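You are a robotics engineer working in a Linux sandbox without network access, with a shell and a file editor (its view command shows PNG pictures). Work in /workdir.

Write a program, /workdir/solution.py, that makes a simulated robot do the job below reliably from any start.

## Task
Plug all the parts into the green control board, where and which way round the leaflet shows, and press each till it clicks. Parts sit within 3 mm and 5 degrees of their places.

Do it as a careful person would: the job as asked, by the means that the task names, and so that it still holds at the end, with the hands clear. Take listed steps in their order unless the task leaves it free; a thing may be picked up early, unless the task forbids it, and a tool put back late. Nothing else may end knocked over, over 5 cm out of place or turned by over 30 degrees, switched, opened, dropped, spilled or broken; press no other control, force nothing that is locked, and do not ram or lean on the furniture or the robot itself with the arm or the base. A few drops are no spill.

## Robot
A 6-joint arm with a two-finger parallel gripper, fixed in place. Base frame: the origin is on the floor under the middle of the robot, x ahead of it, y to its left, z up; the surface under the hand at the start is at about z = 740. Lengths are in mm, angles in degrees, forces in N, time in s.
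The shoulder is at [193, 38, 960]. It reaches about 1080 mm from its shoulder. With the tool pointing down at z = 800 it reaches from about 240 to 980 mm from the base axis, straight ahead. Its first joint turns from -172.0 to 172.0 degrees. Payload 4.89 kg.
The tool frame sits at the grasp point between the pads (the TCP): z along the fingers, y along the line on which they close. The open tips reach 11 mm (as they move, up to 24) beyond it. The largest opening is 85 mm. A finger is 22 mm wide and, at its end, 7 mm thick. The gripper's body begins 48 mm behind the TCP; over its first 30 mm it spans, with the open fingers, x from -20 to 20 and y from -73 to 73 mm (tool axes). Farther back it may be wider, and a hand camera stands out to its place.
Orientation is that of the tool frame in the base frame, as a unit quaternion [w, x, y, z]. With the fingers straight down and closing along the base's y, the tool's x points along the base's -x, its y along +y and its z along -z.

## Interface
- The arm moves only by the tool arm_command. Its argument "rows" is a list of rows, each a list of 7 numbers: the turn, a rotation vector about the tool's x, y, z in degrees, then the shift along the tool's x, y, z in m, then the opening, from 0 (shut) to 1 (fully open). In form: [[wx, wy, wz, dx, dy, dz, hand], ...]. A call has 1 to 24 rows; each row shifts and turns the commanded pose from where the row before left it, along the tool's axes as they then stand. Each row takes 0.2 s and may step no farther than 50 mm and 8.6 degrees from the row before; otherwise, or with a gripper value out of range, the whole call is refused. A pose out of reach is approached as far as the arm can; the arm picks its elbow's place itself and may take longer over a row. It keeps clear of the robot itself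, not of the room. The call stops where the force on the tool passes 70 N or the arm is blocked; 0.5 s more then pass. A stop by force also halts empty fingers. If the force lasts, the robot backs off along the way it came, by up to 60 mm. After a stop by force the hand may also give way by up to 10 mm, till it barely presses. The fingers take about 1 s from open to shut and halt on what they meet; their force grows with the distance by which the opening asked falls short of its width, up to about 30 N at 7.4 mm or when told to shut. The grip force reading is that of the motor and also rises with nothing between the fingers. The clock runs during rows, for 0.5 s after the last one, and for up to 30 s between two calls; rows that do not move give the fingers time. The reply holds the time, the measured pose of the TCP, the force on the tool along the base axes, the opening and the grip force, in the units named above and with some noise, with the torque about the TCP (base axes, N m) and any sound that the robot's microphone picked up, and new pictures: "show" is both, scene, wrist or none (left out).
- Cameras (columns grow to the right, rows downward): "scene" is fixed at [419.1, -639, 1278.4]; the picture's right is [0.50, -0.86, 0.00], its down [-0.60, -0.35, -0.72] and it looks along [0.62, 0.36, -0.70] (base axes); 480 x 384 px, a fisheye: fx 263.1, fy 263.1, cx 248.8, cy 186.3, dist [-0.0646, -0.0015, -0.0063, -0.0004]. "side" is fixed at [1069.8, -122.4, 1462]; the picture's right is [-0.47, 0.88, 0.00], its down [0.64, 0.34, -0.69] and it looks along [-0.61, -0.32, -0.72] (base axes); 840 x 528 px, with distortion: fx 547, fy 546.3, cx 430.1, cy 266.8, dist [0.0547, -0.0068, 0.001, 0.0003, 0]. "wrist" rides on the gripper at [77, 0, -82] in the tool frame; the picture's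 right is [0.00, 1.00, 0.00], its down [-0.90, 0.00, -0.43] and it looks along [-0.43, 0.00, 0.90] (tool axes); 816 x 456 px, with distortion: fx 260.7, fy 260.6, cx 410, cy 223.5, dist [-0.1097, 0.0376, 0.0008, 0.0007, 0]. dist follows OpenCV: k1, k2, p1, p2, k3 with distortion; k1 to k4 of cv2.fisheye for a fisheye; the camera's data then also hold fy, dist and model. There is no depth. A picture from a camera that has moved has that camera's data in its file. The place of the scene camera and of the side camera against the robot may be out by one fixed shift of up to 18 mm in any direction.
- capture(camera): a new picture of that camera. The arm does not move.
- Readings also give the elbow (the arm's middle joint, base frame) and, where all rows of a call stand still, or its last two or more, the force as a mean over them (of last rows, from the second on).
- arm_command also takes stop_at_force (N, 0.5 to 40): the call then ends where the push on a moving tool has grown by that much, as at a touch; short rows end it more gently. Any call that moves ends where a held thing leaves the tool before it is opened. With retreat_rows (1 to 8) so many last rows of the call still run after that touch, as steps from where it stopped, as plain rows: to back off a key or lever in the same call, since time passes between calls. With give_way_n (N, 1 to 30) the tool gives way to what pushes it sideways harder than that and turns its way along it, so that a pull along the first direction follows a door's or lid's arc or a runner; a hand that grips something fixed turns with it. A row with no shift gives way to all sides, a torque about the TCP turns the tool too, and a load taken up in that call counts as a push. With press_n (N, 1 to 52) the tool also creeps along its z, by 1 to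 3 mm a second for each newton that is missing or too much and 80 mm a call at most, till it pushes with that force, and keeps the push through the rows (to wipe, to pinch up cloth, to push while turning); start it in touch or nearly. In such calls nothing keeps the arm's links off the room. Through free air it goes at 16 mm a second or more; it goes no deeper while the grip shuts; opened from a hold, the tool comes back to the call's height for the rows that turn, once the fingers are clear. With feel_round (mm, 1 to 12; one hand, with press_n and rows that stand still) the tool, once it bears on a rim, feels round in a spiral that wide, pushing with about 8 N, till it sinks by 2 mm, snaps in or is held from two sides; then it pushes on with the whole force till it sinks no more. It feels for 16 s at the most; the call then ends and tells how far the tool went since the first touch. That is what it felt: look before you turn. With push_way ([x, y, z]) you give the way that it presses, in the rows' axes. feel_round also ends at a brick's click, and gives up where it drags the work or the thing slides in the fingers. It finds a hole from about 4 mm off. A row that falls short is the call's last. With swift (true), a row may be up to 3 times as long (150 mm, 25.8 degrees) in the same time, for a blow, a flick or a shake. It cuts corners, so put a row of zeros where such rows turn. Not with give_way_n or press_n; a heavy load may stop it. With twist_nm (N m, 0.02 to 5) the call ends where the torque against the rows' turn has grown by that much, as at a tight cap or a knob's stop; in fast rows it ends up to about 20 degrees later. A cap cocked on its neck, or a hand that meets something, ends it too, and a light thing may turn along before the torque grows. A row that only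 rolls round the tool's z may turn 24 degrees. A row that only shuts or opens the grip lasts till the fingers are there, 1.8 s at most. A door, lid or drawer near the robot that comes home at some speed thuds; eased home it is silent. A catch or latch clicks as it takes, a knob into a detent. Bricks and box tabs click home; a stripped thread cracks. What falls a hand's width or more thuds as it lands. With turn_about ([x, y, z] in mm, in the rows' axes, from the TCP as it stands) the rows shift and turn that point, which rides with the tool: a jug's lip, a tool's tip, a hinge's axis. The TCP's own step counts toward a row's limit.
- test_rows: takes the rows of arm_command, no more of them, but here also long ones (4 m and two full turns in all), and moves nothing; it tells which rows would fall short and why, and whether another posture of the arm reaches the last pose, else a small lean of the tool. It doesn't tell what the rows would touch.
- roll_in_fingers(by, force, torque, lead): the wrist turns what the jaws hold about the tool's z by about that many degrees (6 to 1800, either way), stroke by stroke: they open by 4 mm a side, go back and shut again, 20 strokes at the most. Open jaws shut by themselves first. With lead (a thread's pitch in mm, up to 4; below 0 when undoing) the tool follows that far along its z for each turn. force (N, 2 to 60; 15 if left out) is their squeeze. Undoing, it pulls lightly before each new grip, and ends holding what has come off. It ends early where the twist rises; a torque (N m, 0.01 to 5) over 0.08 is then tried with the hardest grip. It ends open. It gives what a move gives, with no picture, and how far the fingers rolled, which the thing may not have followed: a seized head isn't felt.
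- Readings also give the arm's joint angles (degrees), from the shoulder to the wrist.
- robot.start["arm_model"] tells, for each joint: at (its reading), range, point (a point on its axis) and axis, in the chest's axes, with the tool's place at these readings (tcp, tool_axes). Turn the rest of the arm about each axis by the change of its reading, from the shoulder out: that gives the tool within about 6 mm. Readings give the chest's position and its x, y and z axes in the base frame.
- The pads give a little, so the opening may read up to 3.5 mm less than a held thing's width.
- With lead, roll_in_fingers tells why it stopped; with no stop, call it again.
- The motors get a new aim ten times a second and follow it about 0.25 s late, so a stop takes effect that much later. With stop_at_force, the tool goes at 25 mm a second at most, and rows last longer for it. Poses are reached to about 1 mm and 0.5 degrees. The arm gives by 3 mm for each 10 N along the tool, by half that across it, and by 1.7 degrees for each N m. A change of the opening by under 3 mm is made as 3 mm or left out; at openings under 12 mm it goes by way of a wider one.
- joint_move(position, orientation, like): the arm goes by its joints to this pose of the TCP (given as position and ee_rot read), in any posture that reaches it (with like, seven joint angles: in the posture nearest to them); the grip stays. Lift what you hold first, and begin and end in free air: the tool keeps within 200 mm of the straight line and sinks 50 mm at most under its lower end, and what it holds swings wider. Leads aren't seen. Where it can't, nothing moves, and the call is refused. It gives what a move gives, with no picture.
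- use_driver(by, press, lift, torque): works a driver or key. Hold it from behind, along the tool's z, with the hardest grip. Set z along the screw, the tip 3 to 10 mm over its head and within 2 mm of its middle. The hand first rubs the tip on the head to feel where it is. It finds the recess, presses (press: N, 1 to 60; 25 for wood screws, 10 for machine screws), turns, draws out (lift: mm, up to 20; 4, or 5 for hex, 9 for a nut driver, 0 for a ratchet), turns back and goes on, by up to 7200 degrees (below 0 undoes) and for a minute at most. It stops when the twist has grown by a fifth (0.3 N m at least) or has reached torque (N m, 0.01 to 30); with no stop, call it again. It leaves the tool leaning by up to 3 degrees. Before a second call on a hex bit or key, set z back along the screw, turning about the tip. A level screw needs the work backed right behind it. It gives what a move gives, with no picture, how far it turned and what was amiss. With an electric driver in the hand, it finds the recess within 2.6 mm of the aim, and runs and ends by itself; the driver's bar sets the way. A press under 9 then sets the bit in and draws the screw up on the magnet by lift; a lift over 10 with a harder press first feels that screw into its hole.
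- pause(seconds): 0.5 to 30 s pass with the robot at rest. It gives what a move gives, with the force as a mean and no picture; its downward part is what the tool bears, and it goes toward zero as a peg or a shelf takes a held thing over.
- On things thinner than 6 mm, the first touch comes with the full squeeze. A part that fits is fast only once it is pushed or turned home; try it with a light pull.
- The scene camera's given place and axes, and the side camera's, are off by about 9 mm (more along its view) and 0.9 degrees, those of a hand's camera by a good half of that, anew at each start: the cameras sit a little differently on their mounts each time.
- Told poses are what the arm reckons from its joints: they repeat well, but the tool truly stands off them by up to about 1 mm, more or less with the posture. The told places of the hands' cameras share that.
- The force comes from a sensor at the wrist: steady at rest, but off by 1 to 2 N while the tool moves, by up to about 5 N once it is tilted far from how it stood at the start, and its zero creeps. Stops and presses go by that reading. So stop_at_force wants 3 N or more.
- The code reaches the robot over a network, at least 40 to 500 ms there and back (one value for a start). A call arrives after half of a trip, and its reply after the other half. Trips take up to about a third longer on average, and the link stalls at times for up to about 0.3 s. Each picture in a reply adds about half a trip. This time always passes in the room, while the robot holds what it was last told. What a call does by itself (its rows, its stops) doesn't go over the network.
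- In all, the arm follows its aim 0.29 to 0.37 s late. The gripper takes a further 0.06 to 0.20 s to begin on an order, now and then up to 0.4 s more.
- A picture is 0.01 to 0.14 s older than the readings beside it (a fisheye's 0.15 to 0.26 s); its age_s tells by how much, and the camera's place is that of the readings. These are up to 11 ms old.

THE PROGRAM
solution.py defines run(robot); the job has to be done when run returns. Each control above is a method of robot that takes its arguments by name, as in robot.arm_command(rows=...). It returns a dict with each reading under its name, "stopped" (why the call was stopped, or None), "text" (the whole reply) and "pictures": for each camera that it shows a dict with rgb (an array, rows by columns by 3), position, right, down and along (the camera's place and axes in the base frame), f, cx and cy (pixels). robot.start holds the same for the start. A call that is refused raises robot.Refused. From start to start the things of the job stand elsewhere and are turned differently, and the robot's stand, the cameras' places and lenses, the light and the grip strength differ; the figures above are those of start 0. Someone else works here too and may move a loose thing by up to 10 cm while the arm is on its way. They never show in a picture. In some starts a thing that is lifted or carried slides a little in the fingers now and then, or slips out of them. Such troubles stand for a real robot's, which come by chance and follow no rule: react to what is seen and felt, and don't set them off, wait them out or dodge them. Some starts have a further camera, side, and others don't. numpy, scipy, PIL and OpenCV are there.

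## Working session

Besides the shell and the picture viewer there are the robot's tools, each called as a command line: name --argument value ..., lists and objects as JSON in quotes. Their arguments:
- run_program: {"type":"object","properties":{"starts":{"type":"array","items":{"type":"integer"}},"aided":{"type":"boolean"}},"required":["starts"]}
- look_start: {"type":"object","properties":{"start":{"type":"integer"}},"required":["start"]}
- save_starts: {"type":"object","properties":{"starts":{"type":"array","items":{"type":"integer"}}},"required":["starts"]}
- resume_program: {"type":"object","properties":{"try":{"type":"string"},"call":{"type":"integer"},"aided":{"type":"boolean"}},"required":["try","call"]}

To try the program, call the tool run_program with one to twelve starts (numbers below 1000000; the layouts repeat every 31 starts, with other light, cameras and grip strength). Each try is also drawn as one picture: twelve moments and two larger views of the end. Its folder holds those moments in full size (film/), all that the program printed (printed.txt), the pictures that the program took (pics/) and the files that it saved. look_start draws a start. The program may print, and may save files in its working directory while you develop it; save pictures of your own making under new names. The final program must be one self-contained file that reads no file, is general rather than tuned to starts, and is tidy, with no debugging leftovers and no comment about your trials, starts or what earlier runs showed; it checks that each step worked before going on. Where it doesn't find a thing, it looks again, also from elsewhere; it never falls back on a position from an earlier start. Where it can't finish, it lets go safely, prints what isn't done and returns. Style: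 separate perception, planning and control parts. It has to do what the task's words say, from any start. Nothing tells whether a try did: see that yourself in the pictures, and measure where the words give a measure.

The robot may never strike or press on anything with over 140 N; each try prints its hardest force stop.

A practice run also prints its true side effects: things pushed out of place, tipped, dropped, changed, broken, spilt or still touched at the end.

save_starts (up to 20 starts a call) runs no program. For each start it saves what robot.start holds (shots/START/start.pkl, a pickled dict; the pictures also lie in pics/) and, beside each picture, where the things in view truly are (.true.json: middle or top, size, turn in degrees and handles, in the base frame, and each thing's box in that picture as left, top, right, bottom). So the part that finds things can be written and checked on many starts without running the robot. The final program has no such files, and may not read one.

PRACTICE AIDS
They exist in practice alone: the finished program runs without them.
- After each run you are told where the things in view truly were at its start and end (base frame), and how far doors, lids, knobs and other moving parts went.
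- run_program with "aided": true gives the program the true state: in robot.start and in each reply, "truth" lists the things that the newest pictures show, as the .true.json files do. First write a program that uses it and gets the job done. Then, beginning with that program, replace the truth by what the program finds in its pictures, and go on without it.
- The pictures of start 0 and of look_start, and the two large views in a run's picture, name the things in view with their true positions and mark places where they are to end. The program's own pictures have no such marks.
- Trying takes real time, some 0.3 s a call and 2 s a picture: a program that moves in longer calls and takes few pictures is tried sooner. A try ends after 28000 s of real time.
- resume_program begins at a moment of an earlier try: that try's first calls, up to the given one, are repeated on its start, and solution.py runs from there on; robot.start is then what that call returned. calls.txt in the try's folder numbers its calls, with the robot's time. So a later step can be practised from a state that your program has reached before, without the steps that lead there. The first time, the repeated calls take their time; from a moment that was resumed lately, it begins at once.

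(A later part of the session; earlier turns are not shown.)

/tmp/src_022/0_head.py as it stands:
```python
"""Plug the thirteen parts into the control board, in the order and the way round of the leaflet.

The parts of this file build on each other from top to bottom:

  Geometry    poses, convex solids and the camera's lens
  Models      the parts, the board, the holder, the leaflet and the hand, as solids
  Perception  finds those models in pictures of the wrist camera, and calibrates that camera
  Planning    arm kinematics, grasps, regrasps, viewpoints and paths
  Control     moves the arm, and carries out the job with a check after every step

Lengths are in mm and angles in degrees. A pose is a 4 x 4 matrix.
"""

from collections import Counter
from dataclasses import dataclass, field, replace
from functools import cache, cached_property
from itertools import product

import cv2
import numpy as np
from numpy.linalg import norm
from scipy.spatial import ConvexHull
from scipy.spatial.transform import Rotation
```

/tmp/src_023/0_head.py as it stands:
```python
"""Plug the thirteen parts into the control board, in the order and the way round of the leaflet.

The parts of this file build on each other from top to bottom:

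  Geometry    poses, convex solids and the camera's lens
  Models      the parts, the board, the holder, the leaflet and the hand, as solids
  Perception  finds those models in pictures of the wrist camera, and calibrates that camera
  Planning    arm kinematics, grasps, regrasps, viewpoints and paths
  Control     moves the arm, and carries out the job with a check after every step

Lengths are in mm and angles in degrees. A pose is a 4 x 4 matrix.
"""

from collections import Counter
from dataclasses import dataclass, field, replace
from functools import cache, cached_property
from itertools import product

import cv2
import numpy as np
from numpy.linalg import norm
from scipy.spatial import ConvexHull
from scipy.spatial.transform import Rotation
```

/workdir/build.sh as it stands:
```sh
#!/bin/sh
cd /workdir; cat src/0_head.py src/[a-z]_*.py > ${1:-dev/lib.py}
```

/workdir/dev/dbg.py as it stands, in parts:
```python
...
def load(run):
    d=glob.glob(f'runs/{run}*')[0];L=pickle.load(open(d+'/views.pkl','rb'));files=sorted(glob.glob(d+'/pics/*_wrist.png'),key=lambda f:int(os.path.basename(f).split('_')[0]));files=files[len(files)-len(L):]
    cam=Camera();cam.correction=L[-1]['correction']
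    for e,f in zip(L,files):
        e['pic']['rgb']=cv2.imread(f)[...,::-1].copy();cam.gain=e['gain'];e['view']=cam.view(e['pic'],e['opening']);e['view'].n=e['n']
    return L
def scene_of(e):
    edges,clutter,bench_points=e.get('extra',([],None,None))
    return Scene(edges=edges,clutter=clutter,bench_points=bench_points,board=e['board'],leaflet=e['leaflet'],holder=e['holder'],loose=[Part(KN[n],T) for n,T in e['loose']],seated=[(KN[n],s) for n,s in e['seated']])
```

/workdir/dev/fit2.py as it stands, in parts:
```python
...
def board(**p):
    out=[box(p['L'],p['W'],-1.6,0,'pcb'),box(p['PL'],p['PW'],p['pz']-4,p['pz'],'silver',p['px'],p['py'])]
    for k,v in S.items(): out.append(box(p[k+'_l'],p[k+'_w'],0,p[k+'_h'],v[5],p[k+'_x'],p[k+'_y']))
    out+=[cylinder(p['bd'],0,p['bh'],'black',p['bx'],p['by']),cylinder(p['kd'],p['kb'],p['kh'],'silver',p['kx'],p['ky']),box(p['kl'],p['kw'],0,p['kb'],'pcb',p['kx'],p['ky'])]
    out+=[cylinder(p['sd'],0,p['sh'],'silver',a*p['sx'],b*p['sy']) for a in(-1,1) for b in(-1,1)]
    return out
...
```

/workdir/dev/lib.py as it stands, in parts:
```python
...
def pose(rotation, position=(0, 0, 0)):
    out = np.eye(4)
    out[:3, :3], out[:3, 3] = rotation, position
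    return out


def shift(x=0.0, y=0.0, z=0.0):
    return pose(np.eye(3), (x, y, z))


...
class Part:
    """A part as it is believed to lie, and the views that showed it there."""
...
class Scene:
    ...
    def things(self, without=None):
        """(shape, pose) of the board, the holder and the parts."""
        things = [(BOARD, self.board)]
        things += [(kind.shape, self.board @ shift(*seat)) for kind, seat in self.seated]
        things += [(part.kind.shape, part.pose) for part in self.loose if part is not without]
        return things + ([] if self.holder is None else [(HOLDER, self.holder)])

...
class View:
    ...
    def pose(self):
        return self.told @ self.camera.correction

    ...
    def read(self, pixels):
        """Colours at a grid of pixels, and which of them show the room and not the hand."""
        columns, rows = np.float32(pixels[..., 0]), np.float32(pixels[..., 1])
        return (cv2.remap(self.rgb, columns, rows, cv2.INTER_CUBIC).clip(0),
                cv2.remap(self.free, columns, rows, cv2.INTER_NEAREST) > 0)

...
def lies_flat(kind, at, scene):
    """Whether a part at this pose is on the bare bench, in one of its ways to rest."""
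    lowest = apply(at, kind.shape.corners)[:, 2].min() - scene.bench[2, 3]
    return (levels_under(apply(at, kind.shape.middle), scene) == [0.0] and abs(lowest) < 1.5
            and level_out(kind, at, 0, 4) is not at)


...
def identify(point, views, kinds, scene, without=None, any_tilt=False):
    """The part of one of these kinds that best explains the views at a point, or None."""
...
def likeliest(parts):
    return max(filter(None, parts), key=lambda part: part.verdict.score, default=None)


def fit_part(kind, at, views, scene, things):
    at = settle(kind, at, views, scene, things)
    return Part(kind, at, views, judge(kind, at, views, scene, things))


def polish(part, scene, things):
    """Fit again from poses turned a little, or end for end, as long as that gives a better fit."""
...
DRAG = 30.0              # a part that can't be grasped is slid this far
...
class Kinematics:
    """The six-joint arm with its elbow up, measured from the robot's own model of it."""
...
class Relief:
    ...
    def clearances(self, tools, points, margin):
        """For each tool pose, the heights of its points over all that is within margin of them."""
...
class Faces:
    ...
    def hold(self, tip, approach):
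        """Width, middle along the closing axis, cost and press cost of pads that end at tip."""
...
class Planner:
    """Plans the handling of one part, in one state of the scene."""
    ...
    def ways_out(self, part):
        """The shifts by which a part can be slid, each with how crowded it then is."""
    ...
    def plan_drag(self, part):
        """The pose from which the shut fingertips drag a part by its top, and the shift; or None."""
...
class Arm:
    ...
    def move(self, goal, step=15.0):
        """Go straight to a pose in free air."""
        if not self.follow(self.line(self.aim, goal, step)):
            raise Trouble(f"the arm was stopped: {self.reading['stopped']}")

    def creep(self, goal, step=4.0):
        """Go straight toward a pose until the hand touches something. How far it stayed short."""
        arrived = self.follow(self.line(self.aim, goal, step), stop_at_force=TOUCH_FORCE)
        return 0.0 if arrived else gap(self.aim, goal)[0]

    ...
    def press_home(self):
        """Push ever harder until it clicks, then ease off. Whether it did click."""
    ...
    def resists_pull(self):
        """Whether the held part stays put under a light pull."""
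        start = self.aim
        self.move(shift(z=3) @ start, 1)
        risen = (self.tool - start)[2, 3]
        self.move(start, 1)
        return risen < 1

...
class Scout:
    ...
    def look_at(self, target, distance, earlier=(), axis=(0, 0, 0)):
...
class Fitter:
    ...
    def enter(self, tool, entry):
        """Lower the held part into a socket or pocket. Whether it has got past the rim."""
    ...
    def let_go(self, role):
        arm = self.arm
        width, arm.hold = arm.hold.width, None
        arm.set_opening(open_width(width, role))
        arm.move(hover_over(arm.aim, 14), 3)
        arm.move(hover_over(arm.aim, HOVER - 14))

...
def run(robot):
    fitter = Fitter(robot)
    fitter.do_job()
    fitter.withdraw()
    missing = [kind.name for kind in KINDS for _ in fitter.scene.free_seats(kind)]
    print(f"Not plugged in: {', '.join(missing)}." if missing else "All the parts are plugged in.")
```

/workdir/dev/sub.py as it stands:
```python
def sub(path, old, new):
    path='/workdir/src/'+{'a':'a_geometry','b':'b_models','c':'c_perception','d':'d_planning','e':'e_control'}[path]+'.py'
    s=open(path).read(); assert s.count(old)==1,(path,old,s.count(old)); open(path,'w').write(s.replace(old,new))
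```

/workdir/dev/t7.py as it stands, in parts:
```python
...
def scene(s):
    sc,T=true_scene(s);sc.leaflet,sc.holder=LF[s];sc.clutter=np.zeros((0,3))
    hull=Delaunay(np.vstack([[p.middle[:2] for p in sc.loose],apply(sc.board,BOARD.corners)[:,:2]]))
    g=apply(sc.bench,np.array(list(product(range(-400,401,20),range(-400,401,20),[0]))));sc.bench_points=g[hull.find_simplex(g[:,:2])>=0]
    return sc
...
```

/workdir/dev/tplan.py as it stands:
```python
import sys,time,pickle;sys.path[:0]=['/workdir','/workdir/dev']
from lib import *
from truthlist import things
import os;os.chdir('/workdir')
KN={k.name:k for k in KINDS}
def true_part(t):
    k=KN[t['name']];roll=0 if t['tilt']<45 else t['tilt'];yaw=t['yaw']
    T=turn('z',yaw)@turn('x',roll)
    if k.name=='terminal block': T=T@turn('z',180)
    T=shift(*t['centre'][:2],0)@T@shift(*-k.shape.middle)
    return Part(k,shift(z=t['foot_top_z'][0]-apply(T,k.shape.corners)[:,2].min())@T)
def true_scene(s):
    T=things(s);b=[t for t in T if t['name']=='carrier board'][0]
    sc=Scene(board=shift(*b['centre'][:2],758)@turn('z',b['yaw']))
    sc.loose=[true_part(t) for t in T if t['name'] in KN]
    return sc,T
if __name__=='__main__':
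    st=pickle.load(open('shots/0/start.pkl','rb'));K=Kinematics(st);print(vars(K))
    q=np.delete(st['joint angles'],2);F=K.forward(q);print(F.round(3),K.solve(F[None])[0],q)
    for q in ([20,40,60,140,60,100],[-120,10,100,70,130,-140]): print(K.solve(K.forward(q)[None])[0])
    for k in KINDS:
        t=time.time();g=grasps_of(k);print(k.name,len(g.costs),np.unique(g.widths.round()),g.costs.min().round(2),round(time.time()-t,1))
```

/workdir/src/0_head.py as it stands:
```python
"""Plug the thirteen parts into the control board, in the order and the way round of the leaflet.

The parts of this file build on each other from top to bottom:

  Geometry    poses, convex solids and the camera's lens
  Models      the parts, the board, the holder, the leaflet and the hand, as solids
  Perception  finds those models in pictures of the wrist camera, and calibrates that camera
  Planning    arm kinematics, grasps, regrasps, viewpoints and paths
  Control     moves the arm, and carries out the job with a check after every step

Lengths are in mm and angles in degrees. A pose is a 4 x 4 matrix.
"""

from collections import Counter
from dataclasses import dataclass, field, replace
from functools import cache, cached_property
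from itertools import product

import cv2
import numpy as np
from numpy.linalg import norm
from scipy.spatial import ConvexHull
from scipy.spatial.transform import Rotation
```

```bash
cd /workdir; cat dev/sub.py; python3 - <<'E'
import sys; sys.path.insert(0,'/workdir/dev')
from sub import sub
sub('e','''        start = self.aim
        self.move(shift(z=3) @ start, 1)
        risen = (self.tool - start)[2, 3]
        self.move(start, 1)
        return risen < 1
''','''        return self.creep(shift(z=5) @ self.aim, 1) > 2
''')
sub('e','''            if self.enter(tool, hold.kind.entry) and arm.clicks == clicks:
                arm.press_home()
''','''            inside = self.enter(tool, hold.kind.entry)
            if inside and arm.clicks == clicks:
                arm.press_home()
''')
sub('e','''            if arm.clicks > clicks or (arm.tool - tool)[2, 3] < 0.5 and arm.resists_pull():
                self.scene.seated.append((hold.kind, station.seat))
                return self.let_go("socket")
''','''            if arm.clicks > clicks:
                self.scene.seated.append((hold.kind, station.seat))
                return self.let_go("socket")
            if inside and arm.resists_pull():  # it stands there, to be pressed with the fingertips
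                self.scene.loose.append(Part(hold.kind, self.scene.board @ on_board))
                return self.let_go("socket")
''')
sub('e','''            views.append(self.look_at(part.middle, 145, views, ends))
            any_tilt |= len(kinds) == 1 and not lies_flat(part.kind, part.pose, scene)
            rivals = [fit_part(part.kind, part.pose, views[-3:], scene, things),
                      identify(part.middle, views[-3:], kinds, scene, part, any_tilt)]
            best = polish(likeliest(rivals), scene, things)
''','''            middle = best.middle
            views.append(self.look_at(middle, 145, views, ends))
            any_tilt |= len(kinds) == 1 and not lies_flat(part.kind, part.pose, scene)
            rivals = [fit_part(part.kind, best.pose, views[-3:], scene, things),
                      identify(middle, views[-3:], kinds, scene, part, any_tilt)]
            best = polish(likeliest(rivals), scene, things)
''')
sub('e','''            if sure and best.verdict.quality > 0.3 or best.verdict.evidence < 50:
''','''            enough = 0.3 if norm(best.middle - middle) < 10 else 0.5
            if sure and best.verdict.quality > enough or best.verdict.evidence < 50:
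''')
sub('d','''        """The shifts by which a part can be slid, each with how crowded it then is."""''',
'''        """The shifts by which a part can be slid, each with how crowded and remote it then is."""''')
sub('d','''                yield way, sum((self.coarse.clearances(path[-1:], shadow, margin) < -0.5).mean()
                               for margin in (4, 12, 24, 40))
''','''                crowding = sum((self.coarse.clearances(path[-1:], shadow, margin) < -0.5).mean()
                               for margin in (4, 12, 24, 40))
                distance = norm((part.middle + way - self.kinematics.base)[:2])
                yield way, crowding + max(distance - EASY_REACH, 0) / DRAG
''')
sub('d','''        for (way, crowding), ahead in product(self.ways_out(part), (0, 5)):''','''        for (way, awkwardness), ahead in product(self.ways_out(part), (0, 5)):''')
sub('d','''5 * crowding + ahead''','''5 * awkwardness + ahead''')
sub('d','''REGRASP_COST = 5.0
''','''EASY_REACH = 800.0       # from the arm's first axis
REGRASP_COST = 5.0
''')
E
./build.sh
cat > dev/t41.py <<'E'
from dbg import *
import lib
L=load('025_start42')
print(L[55]['view'].origin)
start=pickle.load(open('shots/11/start.pkl','rb')) if os.path.exists('shots/11/start.pkl') else None
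kin=Kinematics(start);print(kin.base)
# replay study with re-seeding
k=KN['radio module']
for idx in [(58,59,60),(71,72),(82,83),(89,90,91)]:
    sc=scene_of(L[idx[0]]);part=[p for p in sc.loose if p.kind is k][0];things=sc.things(part);best=part
    views=[L[idx[0]]['view']]
    for j,(kinds,any_tilt) in enumerate((([k],False),([k],True),(sc.unfitted,False))):
        if j+1<len(idx): views.append(L[idx[j+1]]['view'])
        mid=best.middle
        best=polish(likeliest([fit_part(k,best.pose,views[-3:],sc,things),identify(mid,views[-3:],kinds,sc,part,any_tilt)]),sc,things)
        print(idx,j,best.pose[2,:3],best.middle,'q %.2f'%best.verdict.quality,norm(best.middle-mid))
        if best.verdict.quality>(0.3 if norm(best.middle-mid)<10 else .5): break
sc=scene_of(L[55]);sc.home=sc.board[:3,3];part=[p for p in sc.loose if p.kind is k][0]
tool,way=Planner(kin,sc,k,part).plan_drag(part);print(way,tool)
E
python3 dev/t41.py
```

```text
def sub(path, old, new):
    path='/workdir/src/'+{'a':'a_geometry','b':'b_models','c':'c_perception','d':'d_planning','e':'e_control'}[path]+'.py'
    s=open(path).read(); assert s.count(old)==1,(path,old,s.count(old)); open(path,'w').write(s.replace(old,new))
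[ 963.16 -375.64  887.14]
[ 60.1  -0.1 960.1]
(58, 59, 60) 0 [-0.39  0.   -0.92] [ 961.04 -447.72  748.38] q 0.24 19.345100345207218
(58, 59, 60) 1 [ 0.   -1.   -0.01] [ 964.63 -440.1   748.55] q 0.56 8.425547863562816
(71, 72) 0 [-0.39  0.   -0.92] [ 953.22 -456.01  748.38] q 0.30 21.362304090961008
(71, 72) 1 [-0.01 -1.   -0.01] [ 957.   -451.81  748.34] q 0.59 5.652580827527235
(82, 83) 0 [-0.39  0.   -0.92] [ 938.02 -458.83  748.38] q 0.30 16.58212071200385
(82, 83) 1 [ 0.   -1.   -0.06] [ 942.26 -453.91  748.98] q 0.59 6.512361601498042
(89, 90, 91) 0 [-0.39 -0.   -0.92] [ 947.12 -459.49  748.38] q 0.28 18.27764994017726
(89, 90, 91) 1 [ 0.01 -1.   -0.01] [ 950.83 -454.76  748.42] q 0.61 6.014146102381528
[-25.98 -15.     0.  ] [[   0.07    0.86    0.5   954.  ]
 [   1.     -0.06   -0.03 -439.39]
 [  -0.      0.5    -0.87  782.94]
 [   0.      0.      0.      1.  ]]
```

```bash
cd /workdir; cat > dev/final.py <<'E'
"""Build solution.py from the sources, without the development notes; then lint it."""
import ast,subprocess,sys,re,builtins,collections
out=sys.argv[1] if len(sys.argv)>1 else '/workdir/solution.py'
subprocess.run(['/workdir/build.sh'],check=True)
src=open('/workdir/dev/lib.py').read();lines=src.split('\n');drop=set()
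for n in ast.walk(ast.parse(src)):
    if isinstance(n,ast.Expr) and isinstance(n.value,ast.Call) and getattr(n.value.func,'id','')=='note':
        drop|=set(range(n.lineno-1,n.end_lineno))
text='\n'.join(l for i,l in enumerate(lines) if i not in drop)
tree=ast.parse(text);open(out,'w').write(text)
print('lines',text.count('\n'),'over 100:',sum(len(l)>100 for l in text.split('\n')),'over 110:',sum(len(l)>110 for l in text.split('\n')))
loads=collections.Counter([n.id for n in ast.walk(tree) if isinstance(n,ast.Name) and isinstance(n.ctx,ast.Load)]+[n.attr for n in ast.walk(tree) if isinstance(n,ast.Attribute) and isinstance(n.ctx,ast.Load)])
defined=set(dir(builtins))
for n in ast.walk(tree):
    if isinstance(n,(ast.FunctionDef,ast.ClassDef)):
        defined.add(n.name)
        if not loads[n.name] and not n.name.startswith('__'): print('unused def',n.name)
    if isinstance(n,ast.alias):
        defined.add(n.asname or n.name)
        if not loads[n.asname or n.name]: print('unused import',n.name)
    if isinstance(n,ast.Attribute) and isinstance(n.ctx,ast.Store) and not loads[n.attr]: print('unused attr',n.attr)
for n in tree.body:
    if isinstance(n,ast.Assign):
        for m in ast.walk(n.targets[0]):
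            if isinstance(m,ast.Name):
                defined.add(m.id)
                if not loads[m.id]: print('unused const',m.id)
def funcs(body):
    for n in body:
        if isinstance(n,ast.FunctionDef): yield n
        if isinstance(n,ast.ClassDef): yield from funcs(n.body)
for f in funcs(tree.body):
    st={m.id for m in ast.walk(f) if isinstance(m,ast.Name) and isinstance(m.ctx,ast.Store)}|{a.arg for m in ast.walk(f) if isinstance(m,ast.arguments) for a in m.args+[x for x in (m.vararg,m.kwarg) if x]}|{m.name for m in ast.walk(f) if isinstance(m,ast.ExceptHandler) and m.name}
    ld={m.id for m in ast.walk(f) if isinstance(m,ast.Name) and isinstance(m.ctx,ast.Load)}
    for v in st-ld-{'_','self'}: print('unused local',f.name,v)
    for v in ld-st-defined: print('UNDEFINED',f.name,v)
E
python3 dev/final.py /tmp/final.py; awk 'length>100 {print FILENAME": "FNR": "length}' /tmp/final.py | wc -l;  awk 'length>100' /tmp/final.py
```

```text
lines 2623 over 100: 76 over 110: 12
unused def heading
unused def run
unused const RIM_HEIGHT
unused local do_job attempt
76
        step = np.linalg.solve(weighted @ jacobian.T + 1e-6 * np.eye(len(values)), -weighted @ error)
    dotted_end: int = 0       # of a round part: 1 if its top has a dot or hole, -1 if its bottom has
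            if self.tipping(face) > 4 and all((alike[:, 2, :3] @ other[2, :3] < 0.99).all() for other in rests):
        near = (pocket for pocket in self.pockets(kind) if np.less(gap(at, pocket), (4.5, 15)).all())
        """Which points lie over the bench, and neither under the leaflet nor among its neighbours."""
        return self.sample((point + radius * np.c_[np.cos(angles), np.sin(angles), 0 * angles])[None])[1].mean()
            depths[near[closer]], colours[near[closer]] = depth[closer], shape.colours[solid[closer]]
    x, y = np.meshgrid(*[np.arange(-round(h / cell), round(h / cell) + 1) * cell for h in half_size])
    _, colours = first_hits([(shape, np.eye(4))], np.array([0, 0, 5e3]), np.c_[x.flat, y.flat, 0 * x.ravel()])
                + 0.15 * share(across & (y > 0) & (y < 25)) - 0.15 * share(~across & (y > 0) & (y < 25)))
        beyond, area = (np.array([np.bincount(row, weights, len(steps))[::-1].cumsum()[::-1] for row in rings])
        lengths = 2 * cell / band * (beyond - np.maximum(np.roll(beyond, band, 1), np.roll(beyond, -band, 1)))
    return cv2.GaussianBlur(np.float32(cv2.resize(canvas, size, interpolation=cv2.INTER_AREA)), (0, 0), 1)
        outline = apply(frame, list(product(np.linspace(1.5 - half[0], half[0] - 1.5, 7), (-2, 2), [0])))
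            return np.vstack([view.lens.project(apply(inverse(view.told @ mount) @ at, points)) - pixels
        return ((lens.project(apply(shape_in_camera, self.points)) - self.pixels) * self.normals).sum(1)
    """Look for the shape's visible colour edges up to reach pixels aside of where they should be."""
    keep = (norm(sides, axis=1) > 0.3) & (shape.cast(origin, unit(sights))[0] > norm(sights, axis=1) - 0.15)
            misses = [trace.misses(lens, to_camera @ moved) * trace.weights for lens, to_camera, trace in traces]
    hits = np.exp(-((misses + shifts @ trace.normals.T) / 1.1) ** 2) * np.minimum(2 * trace.weights, 1)
        self.gains = (ground_costs(self.costs, known, 2.5 / cell)[..., None] - self.costs) * self.seen[..., None]
            windows = np.lib.stride_tricks.sliding_window_view(self.gains[..., colour], (2 * size + 1,) * 2)
        return scores.max(1) * self.cell ** 2, (np.c_[columns, rows] - inner.start) * self.cell @ self.axes
        shown = np.flatnonzero((colours >= 0) & self.seen.ravel() & (depth < self.depths.ravel() + 4))
    return Verdict(evidence, colour, outline, score * (1 + 0.4 * dot_agreement(kind, at, views)), witnesses,
                   evidence > 180 and colour * outline > (0.3 if scene.is_over_board(middle) else 0.22))
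        response = (blurred(unknown, 5) - 0.6 * blurred(unknown, 15)) * (blurred(bare | known, 20) > 0.22)
        spots += [spot for spot in zip(response[peaks], points[peaks]) if scene.is_over_board(spot[1]) == on_board]
        votes = votes + (1.0 * unknown - (bare & ~unknown)) / norm(points - view.origin, axis=-1) ** 3
    return sorted((view for view in views if view.shows(point, 10) > 0.6), key=worth, reverse=True)[:count]
    if scene.holder is not None and (np.abs(apply(inverse(scene.holder), point)[:2]) < (128, 38)).all():
                     for roll in np.arange(0, 360 / kind.symmetry, 22.5 / max(np.sin(np.radians(tilt)), 0.01))]
    turns = np.array([turn("z", yaw) @ attitude for attitude in attitudes for yaw in range(0, 360, 15)])
        poses[:, :3, 3] = patch.origin + sights * ((heights - patch.origin[2]) / sights[..., 2])[:, None] - middles
        if len(guesses) < 8 and all(turn_between(kind, poses[index], other) > 35 for _, other in guesses):
    return max((b.kind.shape.distance(apply(inverse(b.pose) @ a.pose, a.kind.shape.edge_samples[0])) < -0.5).mean()
        return refine(kind.shape, pocket, views, (5, 2, 3, 1, 1, 0.5), things, pocket[:3, :3], reaches)
                guesses += [(evidence, kind, at) for evidence, at in found[:8 if len(kinds) == 1 else 3]]
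    guesses = [(kind, at) for evidence, kind, at in guesses[:8] if evidence > max(100.0, 0.6 * guesses[0][0])]
        inward = np.minimum(reach + 80, norm(tools[:, :2, 3] - self.base[:2], axis=1)) < 280 - 5 * leeway
            depths.append(source @ self.closing * side - shape.cast(source, unit(points - source))[0])
            costs[chosen] += (1.5 * (roomy < room) + 0.7 / np.maximum(tight, 1) + 4 / np.maximum(body, 5)
        return grasps[[best]], poses[best] @ grasps.tools[best], self.plan_put(grasps[[best]], [leg[1]])
        lowest = max(apply(in_tool, self.kind.shape.corners)[:, 2].max(), fingertip(grasp.widths[0]) + 1)
        upright = [Station(spot @ turn("z", yaw) @ turn("y", 180) @ shift(z=-lowest) @ in_tool, "bench", 20)
        """The pose from which the shut fingertips drag a part by its top, and the shift; or None."""
                for (rank, spot), (rest, tipping) in product(enumerate(spots), self.kind.steady_rests)
                for yaw in range(0, 360 // self.kind.symmetry if abs(rest[2, 2]) > 0.99 else 360, 30)]
        """For each tool pose: the joint angles, and the hand's clearance; -inf where the arm can't."""
        cameras = np.vstack([aims @ shift(z=distance * scale) @ turn("x", 180 - 15) for scale in scales])
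                 + np.nan_to_num(np.abs(joints - here).max(1)) / 120 + 2 * Kinematics.strain(joints))
            tools = np.array([shift(*step * inward + height * UP) @ tool for height in range(0, 330, 5)])
                tools[:, :3, 3] = (1 - shares) * ends[0, :3, 3] + shares * ends[1, :3, 3] + lift * bump * UP
        return pose(Rotation.from_quat((x, y, z, w)).as_matrix(), self.reading["position"] + self.offset)
            self.clicks += any(sound in str(self.reading.get("heard")) for sound in ("snap", "click"))
            self.aim = self.tool if stopped or "press_n" in options else tools[:first + MAX_ROWS][-1]
        tools = self.line(self.aim, route[0], 15) + [route[0]] if gap(self.aim, route[0])[0] > 1 else []
        """Lower the fingertips until they touch. Their height then, or None if nothing was there."""
        if self.follow(self.line(self.aim, shift(z=-depth) @ self.aim, 0.6), stop_at_force=TOUCH_FORCE):
        self.follow([*[self.aim] * (2 if feel else 6), *path], press_n=force, push_way=way, **options)
        fixed = [Camera().view(picture, None) for name, picture in pictures.items() if name != "wrist"]
            others = replace(scene, seated=[entry for entry in scene.seated if entry != (kind, seat)])
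            self.scene.holder = refine(HOLDER, holder, close, (0.1, 0.1, 5, 8, 8, 0.3), self.scene.things())
        """Look round, adding to the views, until the scene holds the wanted parts. Whether it does."""
                    if not any(view.resolution(point) > 0.8 and view.shows(point, 60) > 0.7 for view in views)]
                     if not self.explained(point) and all(norm(point - other) > 25 for other in visited)]
        rivals = [polish(fit_part(other.kind, other.pose, part.views, scene, scene.things()), scene, scene.things())
                views = self.seek(wanted, self.arm.tool[:3, 3] if near is None else near, views[-8:])
            for part in sorted(known, key=lambda part: -part.verdict.quality if part.verdict else -1):
        scene.loose = [other for other in scene.loose if other is part or norm(other.middle - part.middle)
        for other in [other for other in scene.loose if 0 < norm(other.middle - part.middle) < NEIGHBOURHOOD]:
            if showing and judge(other.kind, other.pose, showing, scene, scene.things(other)).evidence < 50:
        """For a part that can't be grasped: move a part that is in the way, or else drag it free."""
                if other is not part and distances[other] < 130 and self.move_aside(other, part.middle):
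                scene.holder = refine(HOLDER, before, [view], (0.1, 0.1, 1, 2, 2, 0.3), self.scout.things_in(view))
                arm.move(hover_over(arm.aim, max(0, self.scene.bench[2, 3] + 70 - arm.aim[2, 3])), 5)
```

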